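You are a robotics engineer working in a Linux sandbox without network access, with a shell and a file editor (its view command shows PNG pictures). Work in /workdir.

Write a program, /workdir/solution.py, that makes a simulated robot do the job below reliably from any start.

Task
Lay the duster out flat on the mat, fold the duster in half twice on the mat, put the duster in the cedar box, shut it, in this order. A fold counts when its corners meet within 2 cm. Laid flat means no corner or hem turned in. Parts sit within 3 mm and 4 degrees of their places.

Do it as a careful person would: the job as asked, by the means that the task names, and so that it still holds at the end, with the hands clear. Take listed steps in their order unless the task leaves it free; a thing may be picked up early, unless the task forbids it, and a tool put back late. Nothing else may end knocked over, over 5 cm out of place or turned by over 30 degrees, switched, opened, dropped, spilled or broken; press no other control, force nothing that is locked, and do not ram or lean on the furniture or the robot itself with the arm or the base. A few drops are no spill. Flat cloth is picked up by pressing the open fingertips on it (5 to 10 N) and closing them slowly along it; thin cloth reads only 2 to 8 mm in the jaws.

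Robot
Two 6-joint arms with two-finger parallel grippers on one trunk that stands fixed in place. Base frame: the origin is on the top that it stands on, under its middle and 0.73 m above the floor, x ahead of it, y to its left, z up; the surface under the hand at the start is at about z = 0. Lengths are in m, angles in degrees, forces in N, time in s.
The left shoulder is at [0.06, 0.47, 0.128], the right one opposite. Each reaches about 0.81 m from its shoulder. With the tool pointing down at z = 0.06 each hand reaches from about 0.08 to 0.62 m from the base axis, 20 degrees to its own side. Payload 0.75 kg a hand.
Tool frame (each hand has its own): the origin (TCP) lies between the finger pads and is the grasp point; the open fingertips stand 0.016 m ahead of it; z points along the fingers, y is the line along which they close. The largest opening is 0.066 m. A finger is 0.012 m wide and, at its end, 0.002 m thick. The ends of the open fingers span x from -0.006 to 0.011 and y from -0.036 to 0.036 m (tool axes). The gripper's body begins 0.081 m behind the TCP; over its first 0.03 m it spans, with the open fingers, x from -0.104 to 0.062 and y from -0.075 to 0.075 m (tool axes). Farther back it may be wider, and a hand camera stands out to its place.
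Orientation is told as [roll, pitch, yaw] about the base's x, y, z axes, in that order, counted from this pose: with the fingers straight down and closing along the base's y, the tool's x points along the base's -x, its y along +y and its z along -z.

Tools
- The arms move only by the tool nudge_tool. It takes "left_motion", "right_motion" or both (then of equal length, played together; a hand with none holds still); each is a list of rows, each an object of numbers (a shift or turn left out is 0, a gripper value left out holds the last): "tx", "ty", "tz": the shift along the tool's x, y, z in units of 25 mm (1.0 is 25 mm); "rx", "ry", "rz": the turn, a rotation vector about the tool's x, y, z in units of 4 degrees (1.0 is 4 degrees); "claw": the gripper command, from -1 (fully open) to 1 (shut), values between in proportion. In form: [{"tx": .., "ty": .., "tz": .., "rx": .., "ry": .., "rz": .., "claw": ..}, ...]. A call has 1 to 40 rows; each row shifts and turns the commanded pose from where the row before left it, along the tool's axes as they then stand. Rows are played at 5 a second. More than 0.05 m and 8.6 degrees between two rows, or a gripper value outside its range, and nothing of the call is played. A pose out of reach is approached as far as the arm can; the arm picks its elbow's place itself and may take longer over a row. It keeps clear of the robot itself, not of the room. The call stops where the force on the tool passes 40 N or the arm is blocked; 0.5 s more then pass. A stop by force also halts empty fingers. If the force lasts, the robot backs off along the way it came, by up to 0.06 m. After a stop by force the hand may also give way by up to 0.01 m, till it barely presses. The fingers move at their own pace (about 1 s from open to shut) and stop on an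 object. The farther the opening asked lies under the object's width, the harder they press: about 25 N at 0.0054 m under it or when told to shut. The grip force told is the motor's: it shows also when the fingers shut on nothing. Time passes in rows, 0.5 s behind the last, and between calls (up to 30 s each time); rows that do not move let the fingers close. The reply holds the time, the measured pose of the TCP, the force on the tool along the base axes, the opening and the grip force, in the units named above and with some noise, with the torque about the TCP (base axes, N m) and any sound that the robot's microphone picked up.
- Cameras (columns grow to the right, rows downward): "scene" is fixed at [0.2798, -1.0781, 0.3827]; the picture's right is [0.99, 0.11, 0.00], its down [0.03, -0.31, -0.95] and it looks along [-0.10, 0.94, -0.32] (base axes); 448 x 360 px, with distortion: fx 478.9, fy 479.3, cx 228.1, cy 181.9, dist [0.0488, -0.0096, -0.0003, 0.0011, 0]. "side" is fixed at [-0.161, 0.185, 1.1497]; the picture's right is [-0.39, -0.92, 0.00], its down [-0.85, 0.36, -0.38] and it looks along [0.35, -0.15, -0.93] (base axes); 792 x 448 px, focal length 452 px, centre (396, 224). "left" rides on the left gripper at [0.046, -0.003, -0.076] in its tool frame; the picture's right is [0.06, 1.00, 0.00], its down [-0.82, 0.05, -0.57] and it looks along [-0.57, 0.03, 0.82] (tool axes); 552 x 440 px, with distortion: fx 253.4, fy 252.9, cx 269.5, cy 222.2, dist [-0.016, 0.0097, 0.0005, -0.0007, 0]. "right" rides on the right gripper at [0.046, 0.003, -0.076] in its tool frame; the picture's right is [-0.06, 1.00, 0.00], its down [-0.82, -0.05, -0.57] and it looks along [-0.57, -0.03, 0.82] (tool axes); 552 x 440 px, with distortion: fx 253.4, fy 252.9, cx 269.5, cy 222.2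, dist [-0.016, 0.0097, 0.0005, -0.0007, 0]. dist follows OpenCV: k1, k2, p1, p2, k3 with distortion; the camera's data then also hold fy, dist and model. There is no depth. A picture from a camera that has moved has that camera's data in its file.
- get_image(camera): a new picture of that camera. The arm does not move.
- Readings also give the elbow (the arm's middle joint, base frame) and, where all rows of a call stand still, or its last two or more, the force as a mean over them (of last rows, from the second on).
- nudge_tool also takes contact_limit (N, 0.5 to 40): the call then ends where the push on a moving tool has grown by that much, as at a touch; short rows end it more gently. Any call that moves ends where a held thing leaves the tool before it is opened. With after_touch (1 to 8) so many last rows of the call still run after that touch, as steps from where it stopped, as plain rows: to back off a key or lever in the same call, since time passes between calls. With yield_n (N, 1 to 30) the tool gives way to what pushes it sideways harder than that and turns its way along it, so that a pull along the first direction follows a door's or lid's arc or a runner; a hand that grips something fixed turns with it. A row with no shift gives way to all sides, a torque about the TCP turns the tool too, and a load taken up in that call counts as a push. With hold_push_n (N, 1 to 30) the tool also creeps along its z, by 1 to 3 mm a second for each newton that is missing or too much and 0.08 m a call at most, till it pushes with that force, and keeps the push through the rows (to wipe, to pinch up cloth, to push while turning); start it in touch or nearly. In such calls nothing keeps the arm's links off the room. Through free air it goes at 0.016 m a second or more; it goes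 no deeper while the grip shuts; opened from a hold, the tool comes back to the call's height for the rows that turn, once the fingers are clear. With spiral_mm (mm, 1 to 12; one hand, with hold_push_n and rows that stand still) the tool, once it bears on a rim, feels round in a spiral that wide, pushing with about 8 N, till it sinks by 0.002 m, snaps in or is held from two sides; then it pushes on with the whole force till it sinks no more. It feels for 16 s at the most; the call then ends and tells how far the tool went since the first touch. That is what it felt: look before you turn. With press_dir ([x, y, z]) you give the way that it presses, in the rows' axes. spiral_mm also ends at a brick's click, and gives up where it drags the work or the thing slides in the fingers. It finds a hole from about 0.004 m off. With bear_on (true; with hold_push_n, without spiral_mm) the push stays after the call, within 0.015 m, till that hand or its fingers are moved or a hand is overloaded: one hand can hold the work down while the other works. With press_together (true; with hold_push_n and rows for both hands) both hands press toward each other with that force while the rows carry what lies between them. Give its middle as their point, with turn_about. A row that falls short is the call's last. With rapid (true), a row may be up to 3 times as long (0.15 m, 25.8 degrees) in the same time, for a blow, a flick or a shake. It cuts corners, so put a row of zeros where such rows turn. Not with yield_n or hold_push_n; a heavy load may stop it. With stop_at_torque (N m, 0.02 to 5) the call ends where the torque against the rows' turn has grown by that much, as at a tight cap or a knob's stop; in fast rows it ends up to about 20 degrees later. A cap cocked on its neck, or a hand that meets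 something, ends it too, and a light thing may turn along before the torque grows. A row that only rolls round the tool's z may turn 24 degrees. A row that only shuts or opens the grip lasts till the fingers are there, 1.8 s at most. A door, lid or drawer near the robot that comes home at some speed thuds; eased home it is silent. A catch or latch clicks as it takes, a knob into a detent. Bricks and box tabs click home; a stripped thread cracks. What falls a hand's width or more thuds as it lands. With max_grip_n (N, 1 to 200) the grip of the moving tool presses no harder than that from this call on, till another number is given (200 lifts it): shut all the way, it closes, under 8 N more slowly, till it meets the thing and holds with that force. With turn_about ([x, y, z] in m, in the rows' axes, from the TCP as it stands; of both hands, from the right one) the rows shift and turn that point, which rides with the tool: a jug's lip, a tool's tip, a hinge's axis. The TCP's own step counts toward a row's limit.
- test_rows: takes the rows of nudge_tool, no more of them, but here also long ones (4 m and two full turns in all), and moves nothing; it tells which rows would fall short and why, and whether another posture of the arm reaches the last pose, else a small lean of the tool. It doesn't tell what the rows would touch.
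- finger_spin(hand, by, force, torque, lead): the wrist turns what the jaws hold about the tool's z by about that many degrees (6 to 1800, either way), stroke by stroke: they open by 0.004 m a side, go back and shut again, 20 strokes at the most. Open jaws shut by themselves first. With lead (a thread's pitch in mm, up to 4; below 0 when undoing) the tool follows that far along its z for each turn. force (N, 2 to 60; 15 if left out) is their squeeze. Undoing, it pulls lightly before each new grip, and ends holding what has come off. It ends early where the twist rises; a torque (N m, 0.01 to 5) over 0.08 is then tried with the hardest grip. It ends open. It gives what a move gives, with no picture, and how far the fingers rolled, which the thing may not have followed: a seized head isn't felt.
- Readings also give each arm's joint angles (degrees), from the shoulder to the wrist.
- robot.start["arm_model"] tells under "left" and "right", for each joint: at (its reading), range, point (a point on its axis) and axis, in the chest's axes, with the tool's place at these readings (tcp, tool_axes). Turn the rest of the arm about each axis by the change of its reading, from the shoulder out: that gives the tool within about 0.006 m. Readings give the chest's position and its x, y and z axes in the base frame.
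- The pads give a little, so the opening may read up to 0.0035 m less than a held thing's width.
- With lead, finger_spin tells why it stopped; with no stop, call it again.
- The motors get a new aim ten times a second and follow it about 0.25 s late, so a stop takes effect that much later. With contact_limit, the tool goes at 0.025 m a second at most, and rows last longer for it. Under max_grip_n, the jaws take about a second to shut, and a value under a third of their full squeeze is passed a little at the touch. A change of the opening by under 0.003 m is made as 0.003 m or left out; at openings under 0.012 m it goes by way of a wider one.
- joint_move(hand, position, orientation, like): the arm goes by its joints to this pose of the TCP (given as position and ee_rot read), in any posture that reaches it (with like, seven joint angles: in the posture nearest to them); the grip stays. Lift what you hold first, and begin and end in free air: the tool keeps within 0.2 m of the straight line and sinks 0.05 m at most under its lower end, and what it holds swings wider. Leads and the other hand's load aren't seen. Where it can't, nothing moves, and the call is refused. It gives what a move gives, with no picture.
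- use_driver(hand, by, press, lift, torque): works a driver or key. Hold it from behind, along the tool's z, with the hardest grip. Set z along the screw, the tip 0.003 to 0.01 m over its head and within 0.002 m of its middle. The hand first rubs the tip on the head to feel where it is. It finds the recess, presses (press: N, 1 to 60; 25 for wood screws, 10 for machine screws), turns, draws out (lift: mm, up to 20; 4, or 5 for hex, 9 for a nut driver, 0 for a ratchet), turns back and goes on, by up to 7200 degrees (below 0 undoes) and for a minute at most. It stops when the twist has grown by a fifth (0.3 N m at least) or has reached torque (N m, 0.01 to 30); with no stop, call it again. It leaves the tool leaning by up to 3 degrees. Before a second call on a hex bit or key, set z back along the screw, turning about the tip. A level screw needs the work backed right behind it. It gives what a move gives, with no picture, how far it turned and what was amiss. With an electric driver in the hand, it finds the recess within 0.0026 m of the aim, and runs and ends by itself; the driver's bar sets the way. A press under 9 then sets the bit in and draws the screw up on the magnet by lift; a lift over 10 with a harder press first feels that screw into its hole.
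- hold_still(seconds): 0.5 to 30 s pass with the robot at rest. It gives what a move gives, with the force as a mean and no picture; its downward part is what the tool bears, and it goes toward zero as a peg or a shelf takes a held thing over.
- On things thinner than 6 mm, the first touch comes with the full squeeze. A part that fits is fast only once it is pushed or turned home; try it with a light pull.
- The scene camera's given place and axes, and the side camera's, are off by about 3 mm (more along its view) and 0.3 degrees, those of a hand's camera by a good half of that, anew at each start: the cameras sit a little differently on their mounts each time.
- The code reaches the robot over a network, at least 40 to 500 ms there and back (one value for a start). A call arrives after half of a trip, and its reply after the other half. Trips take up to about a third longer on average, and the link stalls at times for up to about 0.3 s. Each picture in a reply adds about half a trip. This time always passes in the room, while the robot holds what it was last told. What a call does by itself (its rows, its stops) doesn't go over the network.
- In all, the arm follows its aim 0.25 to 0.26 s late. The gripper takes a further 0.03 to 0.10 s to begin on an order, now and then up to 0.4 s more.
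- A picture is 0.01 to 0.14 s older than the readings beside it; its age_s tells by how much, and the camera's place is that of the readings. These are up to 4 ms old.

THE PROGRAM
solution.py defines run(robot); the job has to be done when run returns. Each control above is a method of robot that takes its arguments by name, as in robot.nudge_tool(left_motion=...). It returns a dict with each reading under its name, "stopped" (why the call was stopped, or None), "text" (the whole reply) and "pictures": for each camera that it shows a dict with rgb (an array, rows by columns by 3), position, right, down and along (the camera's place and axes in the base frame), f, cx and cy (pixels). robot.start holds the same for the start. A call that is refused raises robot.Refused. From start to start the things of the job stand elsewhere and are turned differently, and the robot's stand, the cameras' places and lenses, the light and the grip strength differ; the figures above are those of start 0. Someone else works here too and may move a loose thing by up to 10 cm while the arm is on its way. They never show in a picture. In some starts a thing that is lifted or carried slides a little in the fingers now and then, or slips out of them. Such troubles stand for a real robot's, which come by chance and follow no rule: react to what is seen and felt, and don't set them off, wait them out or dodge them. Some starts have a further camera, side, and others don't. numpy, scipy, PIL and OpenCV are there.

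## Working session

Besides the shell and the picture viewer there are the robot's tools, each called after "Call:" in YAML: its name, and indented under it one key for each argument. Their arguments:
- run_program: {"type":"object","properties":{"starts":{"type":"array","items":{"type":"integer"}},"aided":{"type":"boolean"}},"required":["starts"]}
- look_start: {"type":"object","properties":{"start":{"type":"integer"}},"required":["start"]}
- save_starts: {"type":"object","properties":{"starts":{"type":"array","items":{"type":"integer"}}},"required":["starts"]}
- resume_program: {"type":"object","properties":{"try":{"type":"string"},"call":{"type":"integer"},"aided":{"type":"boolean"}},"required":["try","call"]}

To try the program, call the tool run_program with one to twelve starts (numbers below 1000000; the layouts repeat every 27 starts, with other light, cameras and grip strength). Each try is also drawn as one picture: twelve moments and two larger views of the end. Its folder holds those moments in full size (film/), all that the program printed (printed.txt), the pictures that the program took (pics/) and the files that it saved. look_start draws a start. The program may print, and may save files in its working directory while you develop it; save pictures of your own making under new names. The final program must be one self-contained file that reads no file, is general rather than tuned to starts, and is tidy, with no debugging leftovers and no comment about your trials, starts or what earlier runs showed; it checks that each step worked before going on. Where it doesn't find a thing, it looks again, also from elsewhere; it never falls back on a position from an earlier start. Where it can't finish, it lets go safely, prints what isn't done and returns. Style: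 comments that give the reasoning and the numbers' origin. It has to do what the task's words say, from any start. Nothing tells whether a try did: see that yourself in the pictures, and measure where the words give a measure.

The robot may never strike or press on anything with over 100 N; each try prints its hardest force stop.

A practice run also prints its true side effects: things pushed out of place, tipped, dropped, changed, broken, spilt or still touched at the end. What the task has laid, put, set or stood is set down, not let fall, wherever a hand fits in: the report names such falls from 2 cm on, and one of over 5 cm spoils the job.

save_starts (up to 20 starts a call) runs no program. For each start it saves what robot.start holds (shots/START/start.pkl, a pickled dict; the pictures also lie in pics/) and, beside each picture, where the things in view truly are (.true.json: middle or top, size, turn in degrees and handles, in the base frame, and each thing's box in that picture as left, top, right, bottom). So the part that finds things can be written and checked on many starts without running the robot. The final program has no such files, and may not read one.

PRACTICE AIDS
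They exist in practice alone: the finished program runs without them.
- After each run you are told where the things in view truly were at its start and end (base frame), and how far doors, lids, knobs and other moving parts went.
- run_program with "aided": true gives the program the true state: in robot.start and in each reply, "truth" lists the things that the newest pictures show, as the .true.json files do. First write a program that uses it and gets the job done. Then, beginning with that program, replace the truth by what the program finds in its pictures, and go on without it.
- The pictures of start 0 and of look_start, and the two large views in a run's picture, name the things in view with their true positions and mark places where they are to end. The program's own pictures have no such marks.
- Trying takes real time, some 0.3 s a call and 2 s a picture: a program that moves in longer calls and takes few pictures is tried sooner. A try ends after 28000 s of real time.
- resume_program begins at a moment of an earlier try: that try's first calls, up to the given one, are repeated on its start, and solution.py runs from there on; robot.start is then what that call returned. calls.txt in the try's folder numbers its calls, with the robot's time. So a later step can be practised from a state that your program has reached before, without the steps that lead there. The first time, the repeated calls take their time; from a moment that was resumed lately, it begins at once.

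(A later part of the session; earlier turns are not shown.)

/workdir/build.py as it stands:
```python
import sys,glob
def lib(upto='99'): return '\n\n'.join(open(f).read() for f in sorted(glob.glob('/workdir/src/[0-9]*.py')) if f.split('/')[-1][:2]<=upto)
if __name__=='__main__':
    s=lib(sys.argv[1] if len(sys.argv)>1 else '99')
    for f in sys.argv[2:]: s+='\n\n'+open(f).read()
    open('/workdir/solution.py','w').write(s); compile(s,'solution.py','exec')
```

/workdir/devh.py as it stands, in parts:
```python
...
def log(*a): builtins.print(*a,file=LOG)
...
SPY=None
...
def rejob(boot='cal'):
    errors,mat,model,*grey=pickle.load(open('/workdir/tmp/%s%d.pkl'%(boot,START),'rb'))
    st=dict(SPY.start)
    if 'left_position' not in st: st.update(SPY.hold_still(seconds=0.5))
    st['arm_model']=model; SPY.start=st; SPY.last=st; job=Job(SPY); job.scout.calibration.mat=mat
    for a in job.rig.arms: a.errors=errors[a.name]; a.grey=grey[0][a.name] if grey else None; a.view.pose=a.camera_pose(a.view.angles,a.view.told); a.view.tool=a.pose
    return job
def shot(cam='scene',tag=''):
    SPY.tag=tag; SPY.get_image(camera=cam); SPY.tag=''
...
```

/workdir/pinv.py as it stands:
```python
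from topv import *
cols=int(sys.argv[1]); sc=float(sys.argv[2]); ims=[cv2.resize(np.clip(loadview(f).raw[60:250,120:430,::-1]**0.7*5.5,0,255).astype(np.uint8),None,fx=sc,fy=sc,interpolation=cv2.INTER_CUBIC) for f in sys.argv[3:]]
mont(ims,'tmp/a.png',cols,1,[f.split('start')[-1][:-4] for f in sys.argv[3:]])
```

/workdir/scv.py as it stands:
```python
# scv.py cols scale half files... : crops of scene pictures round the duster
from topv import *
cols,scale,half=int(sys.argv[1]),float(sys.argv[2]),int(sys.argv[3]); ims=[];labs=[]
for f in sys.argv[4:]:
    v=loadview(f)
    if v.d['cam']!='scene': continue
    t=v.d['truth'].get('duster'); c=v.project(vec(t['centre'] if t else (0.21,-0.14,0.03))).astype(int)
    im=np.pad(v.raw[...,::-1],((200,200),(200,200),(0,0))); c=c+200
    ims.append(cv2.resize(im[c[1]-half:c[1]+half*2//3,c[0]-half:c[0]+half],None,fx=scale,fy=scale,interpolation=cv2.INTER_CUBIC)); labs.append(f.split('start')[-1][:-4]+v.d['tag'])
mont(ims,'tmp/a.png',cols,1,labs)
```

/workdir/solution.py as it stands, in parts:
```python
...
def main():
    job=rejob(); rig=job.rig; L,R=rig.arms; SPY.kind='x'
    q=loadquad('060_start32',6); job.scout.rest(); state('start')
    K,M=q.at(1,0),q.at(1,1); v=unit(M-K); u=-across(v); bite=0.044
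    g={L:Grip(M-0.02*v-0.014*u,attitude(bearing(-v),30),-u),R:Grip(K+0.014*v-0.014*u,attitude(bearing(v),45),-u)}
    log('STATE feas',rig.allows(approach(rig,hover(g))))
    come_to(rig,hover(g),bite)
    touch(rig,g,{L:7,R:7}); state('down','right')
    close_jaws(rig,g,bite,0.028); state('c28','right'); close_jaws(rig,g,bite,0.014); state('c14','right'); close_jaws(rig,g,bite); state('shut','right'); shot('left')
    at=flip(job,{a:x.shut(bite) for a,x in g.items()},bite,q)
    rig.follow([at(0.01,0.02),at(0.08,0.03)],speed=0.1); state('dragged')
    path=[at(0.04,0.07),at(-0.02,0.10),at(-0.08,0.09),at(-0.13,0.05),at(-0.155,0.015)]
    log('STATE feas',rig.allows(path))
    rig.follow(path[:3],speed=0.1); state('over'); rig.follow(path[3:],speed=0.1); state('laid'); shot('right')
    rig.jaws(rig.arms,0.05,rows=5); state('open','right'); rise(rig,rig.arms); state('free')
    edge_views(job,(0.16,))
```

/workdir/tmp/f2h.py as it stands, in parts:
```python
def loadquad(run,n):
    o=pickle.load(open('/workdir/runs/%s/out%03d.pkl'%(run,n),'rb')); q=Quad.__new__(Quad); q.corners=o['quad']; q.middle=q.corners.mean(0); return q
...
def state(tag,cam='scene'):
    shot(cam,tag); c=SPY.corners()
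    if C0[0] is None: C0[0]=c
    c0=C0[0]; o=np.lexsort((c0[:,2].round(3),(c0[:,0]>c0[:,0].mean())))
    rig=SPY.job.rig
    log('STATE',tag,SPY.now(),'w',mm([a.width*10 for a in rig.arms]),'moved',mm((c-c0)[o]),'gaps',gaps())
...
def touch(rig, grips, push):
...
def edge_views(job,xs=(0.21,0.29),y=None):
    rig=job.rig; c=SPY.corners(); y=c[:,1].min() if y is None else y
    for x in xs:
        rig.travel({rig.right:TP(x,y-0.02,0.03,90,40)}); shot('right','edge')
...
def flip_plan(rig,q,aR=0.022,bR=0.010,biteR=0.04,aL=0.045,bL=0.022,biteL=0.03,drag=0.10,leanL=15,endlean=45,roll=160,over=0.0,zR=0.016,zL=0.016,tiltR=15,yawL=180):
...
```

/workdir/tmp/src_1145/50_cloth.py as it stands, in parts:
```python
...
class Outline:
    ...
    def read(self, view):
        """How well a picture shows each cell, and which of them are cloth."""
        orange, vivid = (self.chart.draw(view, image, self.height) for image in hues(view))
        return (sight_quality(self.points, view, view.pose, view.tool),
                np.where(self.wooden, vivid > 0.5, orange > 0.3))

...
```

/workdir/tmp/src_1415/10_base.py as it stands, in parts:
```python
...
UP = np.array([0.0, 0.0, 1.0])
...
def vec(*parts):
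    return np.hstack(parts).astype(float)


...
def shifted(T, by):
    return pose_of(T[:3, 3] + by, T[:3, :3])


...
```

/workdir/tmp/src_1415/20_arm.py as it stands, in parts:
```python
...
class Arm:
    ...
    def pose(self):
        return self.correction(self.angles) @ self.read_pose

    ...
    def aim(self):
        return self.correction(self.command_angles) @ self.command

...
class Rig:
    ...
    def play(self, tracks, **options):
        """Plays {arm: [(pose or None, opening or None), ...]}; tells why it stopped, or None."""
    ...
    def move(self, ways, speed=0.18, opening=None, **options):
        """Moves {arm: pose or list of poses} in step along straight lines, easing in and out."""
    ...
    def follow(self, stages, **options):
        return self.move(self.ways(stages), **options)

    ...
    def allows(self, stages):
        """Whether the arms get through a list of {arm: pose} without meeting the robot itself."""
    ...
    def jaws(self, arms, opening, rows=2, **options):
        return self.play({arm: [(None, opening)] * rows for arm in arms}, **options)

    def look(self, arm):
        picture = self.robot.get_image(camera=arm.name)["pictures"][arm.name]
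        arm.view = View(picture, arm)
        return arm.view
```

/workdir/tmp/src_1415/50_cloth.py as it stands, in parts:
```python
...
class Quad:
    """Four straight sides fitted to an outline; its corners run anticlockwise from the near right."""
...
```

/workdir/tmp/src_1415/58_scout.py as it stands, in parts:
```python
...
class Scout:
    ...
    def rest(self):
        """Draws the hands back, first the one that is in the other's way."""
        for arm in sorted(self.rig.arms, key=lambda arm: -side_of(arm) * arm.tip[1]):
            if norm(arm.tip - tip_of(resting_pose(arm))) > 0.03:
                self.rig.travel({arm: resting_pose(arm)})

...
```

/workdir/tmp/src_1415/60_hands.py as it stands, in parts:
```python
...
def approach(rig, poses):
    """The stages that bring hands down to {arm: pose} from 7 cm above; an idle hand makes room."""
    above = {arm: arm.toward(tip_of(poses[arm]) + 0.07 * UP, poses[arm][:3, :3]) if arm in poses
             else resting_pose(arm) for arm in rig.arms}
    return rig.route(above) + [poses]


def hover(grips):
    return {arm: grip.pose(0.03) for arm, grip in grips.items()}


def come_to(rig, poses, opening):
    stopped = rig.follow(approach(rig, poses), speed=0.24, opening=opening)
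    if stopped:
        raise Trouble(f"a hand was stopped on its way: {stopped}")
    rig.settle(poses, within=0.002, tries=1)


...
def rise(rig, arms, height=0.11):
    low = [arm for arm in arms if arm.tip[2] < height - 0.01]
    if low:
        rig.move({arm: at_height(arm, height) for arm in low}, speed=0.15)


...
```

```bash
cd /workdir; cat src/50_cloth.py src/58_scout.py; cat devh.py; cat tmp/t3.py; cat tmp/two.sh
```

```text
# ---------------------------------------------------------------- seeing the duster

SIDE = 0.27     # the duster's edge
# Its outline along x and y: flat, folded once and folded twice.
SQUARE, STRIP, PACKET = (SIDE, SIDE), (SIDE, SIDE / 2), (SIDE / 2, SIDE / 2)


def behind_fingers(points, camera, tool):
    """Which of these points the open fingers hide from their own hand's camera."""
    eye = (inverse(tool) @ camera)[:3, 3]
    rays = (points - camera[:3, 3]) @ tool[:3, :3]
    share = (np.sign(rays[..., 1]) * FULL_OPENING / 2 - eye[1]) / (rays[..., 1] + 1e-9)
    x, back = eye[0] + share * rays[..., 0], TIP_AHEAD - eye[2] - share * rays[..., 2]
    # A finger's inner face is a triangle that widens toward the palm; 4 mm are added all round.
    return (back > -0.004) & (x < 0.013 + 0.32 * back) & ((x > -0.005 - 0.2 * back) | (back > 0.06))


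def sight_quality(points, view, camera, tool):
    """How steeply a hand's camera looks down on these points; 0 where it does not see them."""
    pixels = view.project(points, camera)
    inside = np.all((pixels > 3) & (pixels < np.array(view.rgb.shape[1::-1]) - 4), axis=-1)
    steep = (camera[2, 3] - points[..., 2]) / np.linalg.norm(points - camera[:3, 3], axis=-1)
    return np.where(inside & (steep > 0.6) & ~behind_fingers(points, camera, tool), steep, 0)


def hues(view):
    """Two images: how orange each pixel is, and whether it is too vivid to be cedar.

    With the mat taken as grey, the log of red over green is 0.6 on the duster and 0.35 to 0.6 on
    the wood.  Green over blue tells them apart, but for the box's walls, and those are dim.
    """
    red, green, blue = np.moveaxis((view.rgb + 3) / view.arm.grey, 2, 0)
    return np.log(red / green), (np.log(green / blue) > 0.58) & (red - blue > 0.8)


class Outline:
    """The duster as seen from above, put together from several pictures."""

    CELL = 0.002

    def __init__(self, middle, height, wooden):
        self.chart, self.height = Chart(middle, 1.0, self.CELL), height
        self.points = np.dstack([self.chart.places, np.full(self.chart.places.shape[:2], height)])
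        self.wooden = wooden(self.chart.places)
        self.quality = np.zeros(self.wooden.shape)
        self.orange = np.zeros(self.wooden.shape, bool)
        self.mask = None

    def add(self, view):
        """Takes over the cells that this picture shows more steeply than those before it."""
        quality = sight_quality(self.points, view, view.pose, view.tool)
        orange, vivid = (self.chart.draw(view, image, self.height) for image in hues(view))
        orange = np.where(self.wooden, vivid > 0.5, orange > 0.3)
        self.orange = np.where(quality > self.quality, orange, self.orange)
        self.quality = np.maximum(quality, self.quality)
        cloth = grow(shrink(self.orange, 1), 1)
        # Parts that a finger cuts apart in the picture still belong together.
        labels, count = ndimage.label(cloth | (grow(cloth, 20) & (self.quality == 0)))
        sizes = np.bincount(labels[cloth], minlength=count + 1)
        big_enough = sizes.max() * self.CELL ** 2 > 0.03 * SIDE ** 2
        self.mask = ndimage.binary_fill_holes(cloth & (labels == sizes.argmax())) if big_enough else None

    def unseen(self):
        """Points that may be cloth and have not been in a picture."""
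        blank = (self.quality == 0) & ~self.mask
        return self.points[blank & grow(blank & grow(self.mask, 2), 20)]

    def close(self):
        """Traces the rim in steps of 2 mm, anticlockwise."""
        contours = cv2.findContours(self.mask.astype(np.uint8), cv2.RETR_EXTERNAL, cv2.CHAIN_APPROX_NONE)[0]
        rim = self.chart.places[tuple(max(contours, key=len)[:, 0, ::-1].T)]
        rim = ndimage.gaussian_filter1d(rim, 0.8, axis=0, mode="wrap")
        if cv2.contourArea(rim.astype(np.float32), oriented=True) < 0:
            rim = rim[::-1]
        rim = np.vstack([rim, rim[:1]])
        way = np.r_[0, np.cumsum(np.linalg.norm(np.diff(rim, axis=0), axis=1))]
        steps = np.arange(0, way[-1], self.CELL)
        self.rim = np.stack([np.interp(steps, way, rim[:, axis]) for axis in (0, 1)], 1)
        self.middle = self.chart.places[self.mask].mean(0)
        self.openness = self.mask.sum() * self.CELL ** 2 / SIDE ** 2
        self.depth = ndimage.distance_transform_edt(self.mask) * self.CELL
        return self

    def inside(self, places):
        """How far these places lie inside the rim."""
        return self.chart.at(self.depth, np.asarray(places, float))

    def angles(self, length):
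        """The inner angle at each point of the rim, between chords of this length."""
        ahead, behind = (np.roll(self.rim, by * round(length / self.CELL), 0) - self.rim for by in (-1, 1))
        return np.degrees(np.angle((behind @ [1, 1j]) / (ahead @ [1, 1j]))) % 360

    def corners(self):
        """The indices of the rim's outward corners."""
        angles = (self.angles(0.012) + self.angles(0.026)) / 2
        sharpest = angles == ndimage.minimum_filter1d(angles, 17, mode="wrap")
        return np.flatnonzero(sharpest & (angles < 150))

    def stretch_of_rim(self, first, last):
        return self.rim[(first + np.arange((last - first) % len(self.rim) + 1)) % len(self.rim)]

    def hems(self):
        """Straight runs of the rim that may be whole hems, as (doubt, first index, last index)."""
        corners, found = self.corners(), []
        # A clean corner is square both close up and farther in; a pleated one is a narrow tail.
        skew = (np.abs(self.angles(0.026) - 90) + np.abs(self.angles(0.06) - 90)) / 2
        for first in corners:
            for last in corners:
                run = self.stretch_of_rim(first, last)
                length = norm(run[-1] - run[0])
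                if not 0.6 * SIDE < length < 1.08 * SIDE or len(run) * self.CELL > 1.15 * length:
                    continue
                bow = np.abs((run - run[0]) @ across(unit(run[-1] - run[0]))).max()
                # A run that goes round a further corner may pass from one layer's hem to another's.
                passed = np.count_nonzero((corners - first - 1) % len(self.rim) < len(run) - 2)
                doubt = abs(length - SIDE) / 0.025 + bow / 0.015 + skew[[first, last]].sum() / 45 + 2.5 * passed
                found.append((float(doubt), first, last))
        return sorted(found)


class Quad:
    """Four straight sides fitted to an outline; its corners run anticlockwise from the near right."""

    def __init__(self, outline):
        self.outline, rim = outline, outline.rim
        corners = cv2.boxPoints(cv2.minAreaRect((rim * 1000).astype(np.float32))).astype(float) / 1000
        corners = np.array(sorted(corners, key=lambda corner: bearing(corner - corners.mean(0))))
        for reach in (0.02, 0.012, 0.006, 0.004):
            normals, offsets = [], []
            for start, end in zip(corners, np.roll(corners, -1, 0)):
                inward = across(unit(end - start))
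                share, off = (rim - start) @ (end - start) / norm(end - start) ** 2, (rim - start) @ inward
                near = (np.abs(share - 0.5) < 0.42) & (np.abs(off) < reach)
                slope, offset = np.polyfit(share[near], off[near], 1) if near.sum() > 15 else (0, 0)
                normals.append(across(unit(end - start + slope * inward)))
                offsets.append(normals[-1] @ (start + offset * inward))
            corners = np.array([np.linalg.lstsq([normals[i - 1], normals[i]], [offsets[i - 1], offsets[i]],
                                                rcond=None)[0] for i in range(4)])
        self.corners, self.middle = corners, corners.mean(0)
        self.sides = np.linalg.norm(np.roll(corners, -1, 0) - corners, axis=1)
        self.diagonals = np.linalg.norm(corners[2:] - corners[:2], axis=1)
        # How far the cloth falls short of each corner, and how far its rim strays from the sides.
        self.blunt = np.linalg.norm(rim[:, None] - corners, axis=2).min(0)
        self.stray = np.abs((rim @ np.array(normals).T - offsets).min(1)).max()

    def at(self, ahead, left):
        """The point at these shares (0 to 1) of the way from the near side and from the right one."""
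        return vec((1 - ahead) * (1 - left), ahead * (1 - left), ahead * left, (1 - ahead) * left) @ self.corners

    def is_flat(self):
        """A corner or hem that is turned in costs 13 mm or more: the cloth bends no tighter."""
        return (self.sides.min() > SIDE - 0.01 and self.diagonals.min() > np.sqrt(2) * SIDE - 0.016
                and self.blunt.max() < 0.009 and self.stray < 0.009)

    def is_folded(self, length, width):
        """Whether all layers lie on one oblong; corners 2 cm apart would add 1 cm or more to it."""
        excess = self.sides - [length, width, length, width]
        return excess.max() < 0.012 and excess.min() > -0.02 and self.blunt.max() < 0.018 and self.stray < 0.014
# ---------------------------------------------------------------- looking about

# Fingertip poses (x, y, z, yaw, lean).  The first list scans the bench in front of the robot; the
# others count from the mat's middle and differ in every joint, so that each offset shows.
SCAN = [(0.24, -0.22, 0.24, 20, -25), (0.32, -0.08, 0.2, 45, -10), (0.38, -0.32, 0.24, 20, -20),
        (0.2, -0.3, 0.24, 80, 0)]
SIGHTS = {"right": [(0.04, -0.03, 0.2, 110, -10), (0.11, 0.01, 0.08, 60, 10), (0.04, -0.07, 0.1, -20, 0),
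                    (0.04, -0.17, 0.16, 50, 20), (0.1, -0.05, 0.15, 0, -15), (0.06, 0.0, 0.14, 80, 0)],
          "left": [(0.14, 0.33, 0.24, -90, -10), (0.02, 0.31, 0.2, -80, 15), (0.06, 0.15, 0.12, -140, 0),
                   (0.04, 0.13, 0.08, -70, 15), (0.06, 0.15, 0.13, 0, -10), (0.1, 0.13, 0.15, -45, 0),
                   (0.08, 0.18, 0.16, -100, 10)]}
ENOUGH_SIGHTS = 5


def side_of(arm):
    return np.sign(arm.shoulder[1])


def resting_pose(arm):
    """High up, clear of the mat and of the other arm."""
    return tip_pose(vec(0.27, 0.27 * side_of(arm), 0.2), attitude(-50 * side_of(arm)))


class Scout:
    """Moves the hands' cameras about to find the mat, the box, its lid and the duster."""

    def __init__(self, rig):
        self.rig = rig
        self.calibration = Calibration(rig)
        self.views = [arm.view for arm in rig.arms]

    def on_mat(self, x, y):
        return (self.calibration.mat @ vec(x, y, 0, 1))[:2]

    def from_mat(self, places):
        return (places - self.calibration.mat[:2, 3]) @ self.calibration.mat[:2, :2]

    def wooden(self, places):
        """The side of the bench beyond the mat's left edge, where the box has its place."""
        return self.from_mat(places)[..., 1] > MAT_SIZE / 2 + 0.008

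    def look_from(self, arm, pose):
        """A picture from this pose, with the other hand out of the way; None if it cannot get there."""
        rig, other = self.rig, self.rig.other(arm)
        if not arm.reaches(pose):
            return None
        goals = {arm: pose}
        if side_of(other) * other.tip[1] < 0.22:
            goals[other] = resting_pose(other)
            if not rig.allows(rig.route(goals)):
                rig.travel({other: goals.pop(other)})
        if not rig.allows(rig.route(goals)):
            return None
        rig.travel(goals)
        self.views.append(rig.look(arm))
        return arm.view

    def rest(self):
        """Draws the hands back, first the one that is in the other's way."""
        for arm in sorted(self.rig.arms, key=lambda arm: -side_of(arm) * arm.tip[1]):
            if norm(arm.tip - tip_of(resting_pose(arm))) > 0.03:
                self.rig.travel({arm: resting_pose(arm)})

    def calibrate(self):
        def sight(arm, place, z, yaw, lean):
            view = self.look_from(arm, tip_pose(vec(place, z), attitude(yaw, lean)))
            return view is not None and self.calibration.add(view)

        if not any(sight(self.rig.right, vec(x, y), *rest) for x, y, *rest in SCAN):
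            raise Trouble("the mat is not in sight")
        for arm in (self.rig.right, self.rig.left):
            for x, y, *rest in SIGHTS[arm.name]:
                if self.calibration.count(arm) < ENOUGH_SIGHTS:
                    sight(arm, self.calibration.mat[:2, 3] + (x, y), *rest)
            if self.calibration.count(arm) < 3:
                raise Trouble(f"the {arm.name} hand's camera does not make out the mat")
        self.balance_colours()

    def balance_colours(self):
        """The mat is grey, and so tells each camera's colour cast."""
        points = np.pad(Chart(self.on_mat(0, 0), 0.36, 0.01).places, ((0, 0), (0, 0), (0, 1)))
        for view in self.views:
            view.pose = view.arm.camera_pose(view.angles, view.told)
        for arm in self.rig.arms:
            colours = [sample(view.rgb, view.project(points))[sight_quality(points, view, view.pose, view.tool) > 0]
                       for view in self.views if view.arm is arm]
            arm.grey = np.median(np.vstack(colours), axis=0) + 3

    def likely_places(self, vivid):
        """Where the pictures so far show most of the duster's colour, or of the wood's; then the rest."""
        chart = Chart((0.25, 0), 1.5, 0.01)
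        points = np.dstack([chart.places, np.full(chart.places.shape[:2], 0.02)])
        left = (np.abs(chart.places[..., 0] - 0.24) < 0.24) & (np.abs(chart.places[..., 1]) < 0.6)
        for _ in range(8):
            seen = hits = 0
            for view in self.views:
                orange, bright = hues(view)
                shown = sight_quality(points, view, view.pose, view.tool) > 0
                seen = seen + shown
                hits = hits + shown * (chart.draw(view, (orange > 0.28) & (bright == vivid), 0.02) > 0.5)
            promise = blur(hits / np.maximum(seen, 1) + 0.05 * (seen == 0), 5)
            place = chart.places[np.unravel_index(np.argmax(np.where(left, promise, -1)), left.shape)]
            left &= np.linalg.norm(chart.places - place, axis=2) > 0.1
            yield place

    def look_down(self, arm, place, height):
        """A picture from straight over a place, with the fingers leaning out of the way."""
        for turn in (90, 60, 30):
            pose = tip_pose(UP * height, attitude(-turn * side_of(arm), -25))
            camera = pose @ inverse(arm.view.tool) @ arm.view.pose
            view = self.look_from(arm, shifted(pose, vec(place - camera[:2, 3], 0)))
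            if view is not None:
                return view
        return None

    def find(self, name, seen_in, guesses):
        """What seen_in makes of a picture from straight over the thing."""
        for place in itertools.chain(guesses, self.likely_places(vivid=False)):
            for _ in range(3):
                view = self.look_down(self.rig.left, place, 0.17)
                found = view and seen_in(view)
                if not found:
                    break
                if norm(found[0] - place) < 0.025:
                    return found
                place = found[0]
        raise Trouble(f"the {name} is not in sight")

    def view_of(self, wanted):
        """A picture that shows as much of these points as one can, as steeply as it can."""
        wanted = wanted[::max(1, len(wanted) // 300)]
        middle = wanted.mean(0)[:2]
        arm = self.rig.left if self.from_mat(middle)[1] > 0.17 else self.rig.right
        mount, now, options = inverse(arm.view.tool) @ arm.view.pose, arm.pose, []
        shifts = (-0.12, -0.06, 0, 0.06, 0.12)
        for yaw, lean, x, y, z in itertools.product((0, 45, 90), (-28, -10, 10), shifts, shifts, (0.17, 0.23, 0.3)):
            pose = tip_pose(vec(middle + (x, y), z), attitude(-yaw * side_of(arm), lean))
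            quality = sight_quality(wanted, arm.view, pose @ mount, pose)
            effort = 0.1 * norm(pose[:3, 3] - now[:3, 3]) + 0.03 * norm(rotvec_of(pose[:3, :3].T @ now[:3, :3]))
            options.append(((quality > 0).mean() + 0.5 * quality.mean() - effort, pose))
        options = (pose for _, pose in sorted(options, key=lambda option: -option[0]) if arm.reaches(pose))
        for pose in itertools.islice(options, 12):
            view = self.look_from(arm, pose)
            if view is not None:
                return view
        return None

    def inspect(self, quad):
        """The quad once more, with each corner seen from straight above: a curled one hides at a slant."""
        outline = quad.outline
        for corner in quad.corners:
            near = np.linalg.norm(outline.chart.places - corner, axis=2) < 0.02
            view = self.view_of(outline.points[near]) if outline.quality[near].mean() < 0.96 else None
            if view is not None:
                outline.add(view)
        if outline.mask is None:
            raise Trouble("the duster has gone from its place")
        return Quad(outline.close())

    def duster(self, guess=None, radius=0.19, height=0.003):
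        """The duster's whole outline, traced at this height."""
        for place in itertools.chain([] if guess is None else [guess], self.likely_places(vivid=True)):
            outline = Outline(place, height, self.wooden)
            wanted = outline.points[np.linalg.norm(outline.chart.places - place, axis=2) < radius]
            for _ in range(5):
                view = self.view_of(wanted)
                if view is not None:
                    outline.add(view)
                if view is None or outline.mask is None:
                    break
                wanted = outline.unseen()
                if len(wanted) == 0:
                    break
            if outline.mask is not None:
                return outline.close()
        raise Trouble("the duster is not in sight")
import os, pickle, builtins, time, traceback
np.set_printoptions(precision=4,suppress=True,linewidth=200,legacy='1.25')
LOG=open('log.txt','a',buffering=1)
def log(*a): builtins.print(*a,file=LOG)
def print(*a): builtins.print(*a); log('PRINT',*a)
START=int(os.getcwd().split('start')[-1].split('_')[0])
mm=lambda x: np.round(np.asarray(x,float)*1000).astype(int).tolist()
class Spy:
    """wraps the robot: logs every call and keeps pictures"""
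    def __init__(s,robot): s.r=robot; s.start=robot.start; s.Refused=robot.Refused; s.n=0; s.calls=0; s.truth={t['name']:t for t in robot.start.get('truth',[])}; s.last=robot.start; s.job=None; s.tag=''; s.outs=0; s.kind='start'; s.tests=0
    def __getattr__(s,name):
        def call(**kw):
            r=getattr(s.r,name)(**kw); s.calls+=1
            for t in r.get('truth',[]): s.truth[t['name']]=t
            if name=='get_image':
                s.n+=1; pic=dict(r['pictures'][kw['camera']]); pic['rgb']=cv2.imencode('.png',pic['rgb'])[1]; j=s.job
                pickle.dump(dict(cam=kw['camera'],pic=pic,read={k:v for k,v in s.last.items() if k not in('pictures','truth')},truth=dict(s.truth),tag=s.tag,model=s.start['arm_model'],
                    errors={a.name:a.errors for a in j.rig.arms} if j else None,grey={a.name:a.grey for a in j.rig.arms} if j else None,mat=j.scout.calibration.mat if j else None),open('look%03d.pkl'%s.n,'wb'))
                log(' #%d look %d %s'%(s.calls,s.n,kw['camera']),s.tag)
            elif name=='test_rows':
                s.tests+=1
                if 'short' in r['text']: log(' #%d test'%s.calls,r['text'][:260].replace('\n',' | '))
            elif 'left_position' in r:
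                s.last=r
                for h in('left','right'):
                    if h+'_motion' in kw or kw.get('hand')==h:
                        log(' #%d t%.1f'%(s.calls,r['t']),h[0],len(kw.get(h+'_motion',[])),r[h+'_position'],r[h+'_ee_rot'],'F',r.get(h+'_mean force',r[h+'_ft_force']),'w',r[h+'_width'],r[h+'_finger_force'],{k:v for k,v in kw.items() if 'motion' not in k} or '',('STOP '+r['stopped'][:110]) if r['stopped'] else '',[l[:150] for l in r['text'].split('\n') if 'short' in l or 'sound' in l or 'heard' in l] or '')
            return r
        return call
    def mine(s,P):
        m=s.job.scout.calibration.mat
        return (np.asarray(P,float)-[0.158,-0.131,0])@(spin('z',wrap(bearing(m[:3,0]),90))).T+m[:3,3]
    def corners(s): return s.mine(s.truth['duster']['own_corners']) if 'duster' in s.truth else None
    def now(s): return 't%.0f #%d'%(s.last.get('t',0),s.calls)
SPY=None
def patch(owner,name):
    def deco(f):
        old=getattr(owner,name); setattr(owner,name,lambda *a,**k: f(old,*a,**k)); return f
    return deco
@patch(Outline,'add')
def _(old,o,view): o.__dict__.setdefault('looks',[]).append(SPY.n); return old(o,view)
@patch(Quad,'__init__')
def _(old,q,o):
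    old(q,o); SPY.outs+=1; c=SPY.corners(); d=SPY.truth.get('duster',{})
    tr=''
    if c is not None: tr='true sides %s diag %s open %s top %s'%(mm([norm((c[i]-c[(i+1)%4])[:2]) for i in range(4)]),mm([norm((c[0]-c[2])[:2]),norm((c[1]-c[3])[:2])]),d['lies_open'],d['top_z'])+' z%s'%mm([c[np.linalg.norm(c[:,:2]-k,axis=1).argmin(),2] for k in q.corners])
    log('QUAD',SPY.outs,SPY.kind,SPY.now(),'open %.2f'%o.openness,'mid',mm(q.middle),'sides',mm(q.sides),'diag',mm(q.diagonals),'blunt',mm(q.blunt),'tip',[int(o.angles(0.01)[(i+np.arange(-8,9))%len(o.rim)].min()) for i in np.linalg.norm(o.rim[:,None]-q.corners,axis=2).argmin(0)],'stray',mm(q.stray),tr)
    pickle.dump(dict(rim=o.rim,truth=c,tag=SPY.kind,looks=list(o.looks),open=o.openness,height=o.height,quad=q.corners,duster=d,call=SPY.calls),open('out%03d.pkl'%SPY.outs,'wb'))
def mark(pts):
    if not SPY.outs: return
    f='out%03d.pkl'%SPY.outs; o=pickle.load(open(f,'rb')); o['marks']=pts; pickle.dump(o,open(f,'wb'))
@patch(Job,'next_move')
def _(old,job,q,*a):
    o=q.outline; log('HEMS',[(round(d,1),int(norm(o.rim[a]-o.rim[b])*1000),int(bearing(o.rim[b]-o.rim[a]))) for d,a,b in o.hems()[:4]])
    kind,plan=old(job,q,*a); SPY.kind=kind; return kind,plan
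_ff=first_feasible
def first_feasible(rig,makers,wooden=None):
    t0=time.process_time(); n=[0]; k=SPY.tests
    def count():
        for m in makers: n[0]+=1; yield m
    p=_ff(rig,count(),wooden); log('PLAN',type(p).__name__,'tried',n[0],'tests',SPY.tests-k,'cpu %.1f'%(time.process_time()-t0),mm(getattr(p,'end',0)))
    if hasattr(p,'grips'): mark([g.spot for g in p.grips.values()])
    return p
@patch(Lay,'carry')
def _(old,p,rig,*a):
    ok=old(p,rig,*a); log('ACT',SPY.kind,ok,mm([a.width*10 for a in p.grips]),SPY.now())
    if not ok: SPY.kind+='-x'
    return ok
@patch(Lay,'take')
def _(old,p,rig,*a):
    ok=old(p,rig,*a)
    if not ok: log('ACT',SPY.kind,'missed',mm([a.width*10 for a in p.grips]),SPY.now()); SPY.kind+='-m'
    return ok
@patch(Job,'make_move')
def _(old,job,*a):
    try: return old(job,*a)
    except Trouble as t: log('TROUBLE',t,SPY.now()); SPY.kind+='-t'; raise
@patch(Wipe,'carry')
def _(old,p,rig): old(p,rig); log('ACT',SPY.kind,SPY.now())
@patch(Job,'fold')
def _(old,job,q,folds,*a): SPY.kind='F1' if folds is first_folds else 'F2'; log('STEP',SPY.kind,SPY.now()); return old(job,q,folds,*a)
@patch(Job,'stow')
def _(old,job,q): SPY.kind='box'; log('STEP stow',SPY.now()); return old(job,q)
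@patch(Job,'shut')
def _(old,job): log('STEP shut',SPY.now()); return old(job)
@patch(Stow,'take')
def _(old,p,rig):
    mark([p.corner]); ok=old(p,rig); log('ACT beak',ok,p.arm.width,mm(p.arm.tip-vec(p.corner,0)),SPY.now()); return ok
@patch(Shut,'take')
def _(old,p,rig):
    h=old(p,rig); log('ACT knob',h is not None,p.arm.width,SPY.now()); return h
@patch(Scout,'find')
def _(old,s,name,*a):
    f=old(s,name,*a); t=SPY.truth.get('cedar '+name); log('FOUND',name,np.round(f[0]*1000,1),np.round(f[1:],4),(np.round(SPY.mine(t['centre'])*1000,1),t['yaw'],t['tilt']) if t else '',SPY.now()); return f
@patch(Scout,'calibrate')
def _(old,s):
    old(s); c=s.calibration; log('CAL',[c.count(a) for a in s.rig.arms],mm(c.mat[:2,3]),round(bearing(c.mat[:3,0]),1),[a.grey for a in s.rig.arms],SPY.now())
    pickle.dump(({a.name:a.errors for a in s.rig.arms},c.mat,SPY.start['arm_model'],{a.name:a.grey for a in s.rig.arms}),open('/workdir/tmp/cal%d.pkl'%START,'wb'))
@patch(Job,'__init__')
def _(old,job,robot): old(job,robot); SPY.job=job
def TP(x,y,z,yaw,lean=0): return tip_pose(vec(x,y,z),attitude(yaw,lean))
def rejob(boot='cal'):
    errors,mat,model,*grey=pickle.load(open('/workdir/tmp/%s%d.pkl'%(boot,START),'rb'))
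    st=dict(SPY.start)
    if 'left_position' not in st: st.update(SPY.hold_still(seconds=0.5))
    st['arm_model']=model; SPY.start=st; SPY.last=st; job=Job(SPY); job.scout.calibration.mat=mat
    for a in job.rig.arms: a.errors=errors[a.name]; a.grey=grey[0][a.name] if grey else None; a.view.pose=a.camera_pose(a.view.angles,a.view.told); a.view.tool=a.pose
    return job
def shot(cam='scene',tag=''):
    SPY.tag=tag; SPY.get_image(camera=cam); SPY.tag=''
_run=run
def main(): _run(SPY)
def run(robot):
    global SPY
    SPY=Spy(robot)
    try: main()
    except Exception: log('CRASH',traceback.format_exc())
    log('END',SPY.now())
_pinch=pinch
def pinch(rig,grips,bite,push):
    fold=SPY.kind[0]=='F'; c0=SPY.corners()
    ok=_pinch(rig,grips,bite,push)
    if fold and c0 is not None:
        SPY.tag='pinched'; rig.look(rig.right); SPY.tag=''
        c=SPY.corners(); o=np.argsort(c0[:,0]+0.1*c0[:,1])
        log('PINCHED',[(mm((a.tip-vec(g.spot,0))*10),round(np.degrees(np.arcsin(a.pose[2,1])),1)) for a,g in grips.items()],[(a.width,SPY.last[a.name+'_finger_force']) for a in grips],'spots',mm([g.spot for g in grips.values()]),'corners',mm(c0[o,:2]),'moved',mm((c-c0)[o,:2]))
    return ok
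@patch(Rig,'follow')
def _(old,rig,stages,**k):
    r=old(rig,stages,**k)
    if SPY.kind[0]=='F' and holding(rig.arms) and SPY.corners() is not None:
        shot(tag='held'); c=SPY.corners(); log('HELD',mm([a.tip for a in rig.arms]),[a.width for a in rig.arms],mm(c))
    return r

def gaps():
    c=SPY.corners(); return mm([norm(c[i]-c[j]) for i,j in ((0,1),(1,2),(2,3),(3,0),(0,2),(1,3))])
import sys; sys.path.insert(0,'/workdir')
from offrig import *
import offrig
src=open('/workdir/tmp/f2h.py').read(); exec(src)
job=fakejob(32); rig=job.rig; L,R=rig.arms
q=loadquad('060_start32',6)
for kw in [{},dict(yawL=0),dict(aL=0.03),dict(aL=0.06),dict(leanL=25),dict(tiltR=25),dict(yawL=0,tiltR=25,leanL=25)]:
    g,pull,arc=flip_plan(rig,q,**kw); st=[hover(g)]+pull+arc
    print(kw,'gap',[int(1000*hands_gap(s[L],s[R])) for s in st],'reach',''.join('%d%d '%(L.reaches(s[L],1),R.reaches(s[R],1)) for s in st),'low',[int(1000*min(placed(HAND,p)[:,2].min() for p in s.values())) for s in st],'mast',[int(1000*np.linalg.norm(placed(HAND,s[L])[:,:2],axis=1).min()) for s in st][-3:])
# two.sh run  : hand pictures over scene crops
cd /workdir; python3 - $1 <<'P'
import sys,glob,pickle,subprocess,cv2,numpy as np
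fs=sorted(glob.glob('runs/%s*/look*.pkl'%sys.argv[1]))[3:]
cam=[pickle.load(open(f,'rb'))['cam'] for f in fs]; out=[]
h=[f for f,c in zip(fs,cam) if c in('left','right')]; s=[f for f,c in zip(fs,cam) if c=='scene']
if h: subprocess.run(['python3','pinv.py','4','1.25']+h); out.append(cv2.imread('tmp/a.png'))
if s: subprocess.run(['python3','scv.py','4','2.5','78']+s); out.append(cv2.imread('tmp/a.png'))
w=max(x.shape[1] for x in out); cv2.imwrite('tmp/a.png',np.vstack([np.pad(x,((0,0),(0,w-x.shape[1]),(0,0))) for x in out]))
P
grep -E "STATE|CRASH|Error" runs/$1*/log.txt | cut -c1-200; date
```

```bash
cd /workdir; cat > exp.py <<'E'
exec(open('/workdir/tmp/f2h.py').read())
def close2(rig,grips,aims,start,to):
    """close each hand from its bite toward 'to', keeping the slide"""
    for _ in range(5):
        n=2+int(max(min(start[a],a.width)-to[a] for a in grips)/0.005)
        tr={}
        for a,g in grips.items():
            op=vec(np.linspace(min(start[a],a.width),to[a],n)[1:],to[a],to[a]); cl=(start[a]-np.maximum(op-0.003,0.003))/2
            tr[a]=[(shifted(aims[a],vec(g.slide,0)*w),o) for w,o in zip(cl,op)]
        if not rig.play(tr): break
def main():
    job=rejob(); rig=job.rig; L,R=rig.arms; SPY.kind='x'
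    q=loadquad('060_start32',6); job.scout.rest(); state('start')
    bite={L:0.03,R:0.04}
    g,pull,arc=flip_plan(rig,q,aR=0.016,yawL=0,tiltR=25,leanL=25,aL=0.06,zR=0.02,zL=0.02)
    log('STATE feas',rig.allows(approach(rig,hover(g))+pull+arc))
    come_to(rig,hover(g),0.04); rig.jaws([L],bite[L])
    touch(rig,g,{L:6,R:14}); state('down','right')
    aims={a:a.aim for a in g}
    close2(rig,g,aims,bite,{L:0.016,R:0.018}); state('c18','right')
    aims={a:shifted(aims[a],UP*(a.pose[2,3]+0.002-a.aim[2,3])) for a in g}
    close2(rig,g,aims,bite,{L:0,R:0}); state('shut','right'); shot('left')
    rig.follow(pull,speed=0.1); state('dragged')
    rig.follow(arc[:3],speed=0.1); state('up'); rig.follow(arc[3:5],speed=0.1); state('over'); rig.follow(arc[5:],speed=0.1); state('laid'); shot('right'); shot('left')
    rig.jaws(rig.arms,0.04,rows=5); state('open','right'); shot()
    rig.move({a:shifted(a.aim,-a.aim[:3,2]*0.06) for a in rig.arms},speed=0.08); rise(rig,rig.arms); state('free')
    job.scout.rest(); job.last_seen=vec(0.24,-0.11); Quad(job.look(0.12,0.005))
    edge_views(job,(0.22,))
E
python3 build.py 99 devh.py exp.py
```

```text
(no output)
```

Call:
resume_program:
  try: "060_start32"
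  call: 145
  aided: true

```text
start 32: the program ran to its end; ended at 335 s after 43 calls; force stops 0; side effects: none; picture: runs/068_start32/film.png
truly, at the start (base frame, m): duster middle [0.269, -0.467, 0.017], its own corners [[0.33, -0.558, 0.006], [0.255, -0.539, 0.025], [0.195, -0.348, 0.003], [0.332, -0.5, 0.007]], 30% lying open; mat top [0.158, -0.131, 0.0], turned 90.0 degrees; duster box top [0.288, 0.204, 0.017], turned -180.0 degrees; cedar lid middle [0.063, 0.204, 0.027], turned -90.0 degrees; cedar box middle [0.288, 0.204, 0.035], turned -90.0 degrees; cedar box job board middle [0.183, 0.204, 0.006], turned -90.0 degrees
truly, at the end (base frame, m): duster middle [0.248, -0.093, 0.011], its own corners [[0.179, -0.157, 0.005], [0.181, -0.153, 0.001], [0.35, -0.109, 0.007], [0.235, -0.121, 0.009]], 27% lying open; mat top [0.158, -0.131, 0.0], turned 90.0 degrees; duster box top [0.288, 0.204, 0.017], turned -180.0 degrees; cedar lid middle [0.063, 0.204, 0.027], turned -90.0 degrees; cedar box middle [0.288, 0.204, 0.035], turned -90.0 degrees; cedar box job board middle [0.183, 0.204, 0.006], turned -90.0 degrees
```

```bash
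cd /workdir; sh tmp/two.sh 068
```

```text
STATE start t270 #4 w [660, 657] moved [[0, 0, 0], [0, 0, 0], [0, 0, 0], [0, 0, 0]] gaps [7, 270, 8, 268, 276, 263]
STATE feas False
STATE down t284 #12 w [297, 402] moved [[0, 0, 0], [0, 0, 0], [0, 0, -1], [-1, -1, 0]] gaps [7, 270, 10, 267, 276, 262]
STATE c18 t286 #14 w [159, 165] moved [[3, -2, 0], [3, -2, 1], [2, 9, 0], [5, 19, -1]] gaps [7, 269, 9, 270, 275, 264]
STATE shut t294 #16 w [21, 24] moved [[4, -3, 0], [4, -2, 1], [4, 7, 0], [5, 31, 0]] gaps [7, 270, 23, 270, 276, 264]
STATE dragged t297 #19 w [21, 24] moved [[94, 19, 0], [98, 17, 1], [91, 2, 0], [102, 45, 7]] gaps [5, 269, 42, 272, 270, 270]
STATE up t301 #21 w [21, 24] moved [[99, 18, 0], [104, 16, 1], [65, 76, 0], [9, 46, 93]] gaps [5, 239, 118, 196, 240, 197]
STATE over t304 #23 w [21, 24] moved [[99, 17, 0], [104, 15, 1], [10, 64, 0], [-95, 47, 81]] gaps [5, 184, 142, 107, 185, 108]
STATE laid t306 #25 w [21, 24] moved [[101, 17, 0], [106, 14, 2], [1, 76, 12], [-129, 52, 26]] gaps [6, 175, 141, 46, 177, 45]
STATE open t311 #29 w [402, 402] moved [[100, 17, 0], [105, 15, 2], [0, 78, 7], [-132, 50, 35]] gaps [6, 175, 146, 49, 177, 50]
STATE free t315 #33 w [402, 402] moved [[100, 17, 0], [104, 15, 2], [0, 77, 6], [-108, 68, 6]] gaps [6, 175, 116, 67, 178, 63]
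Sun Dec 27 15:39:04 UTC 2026
```

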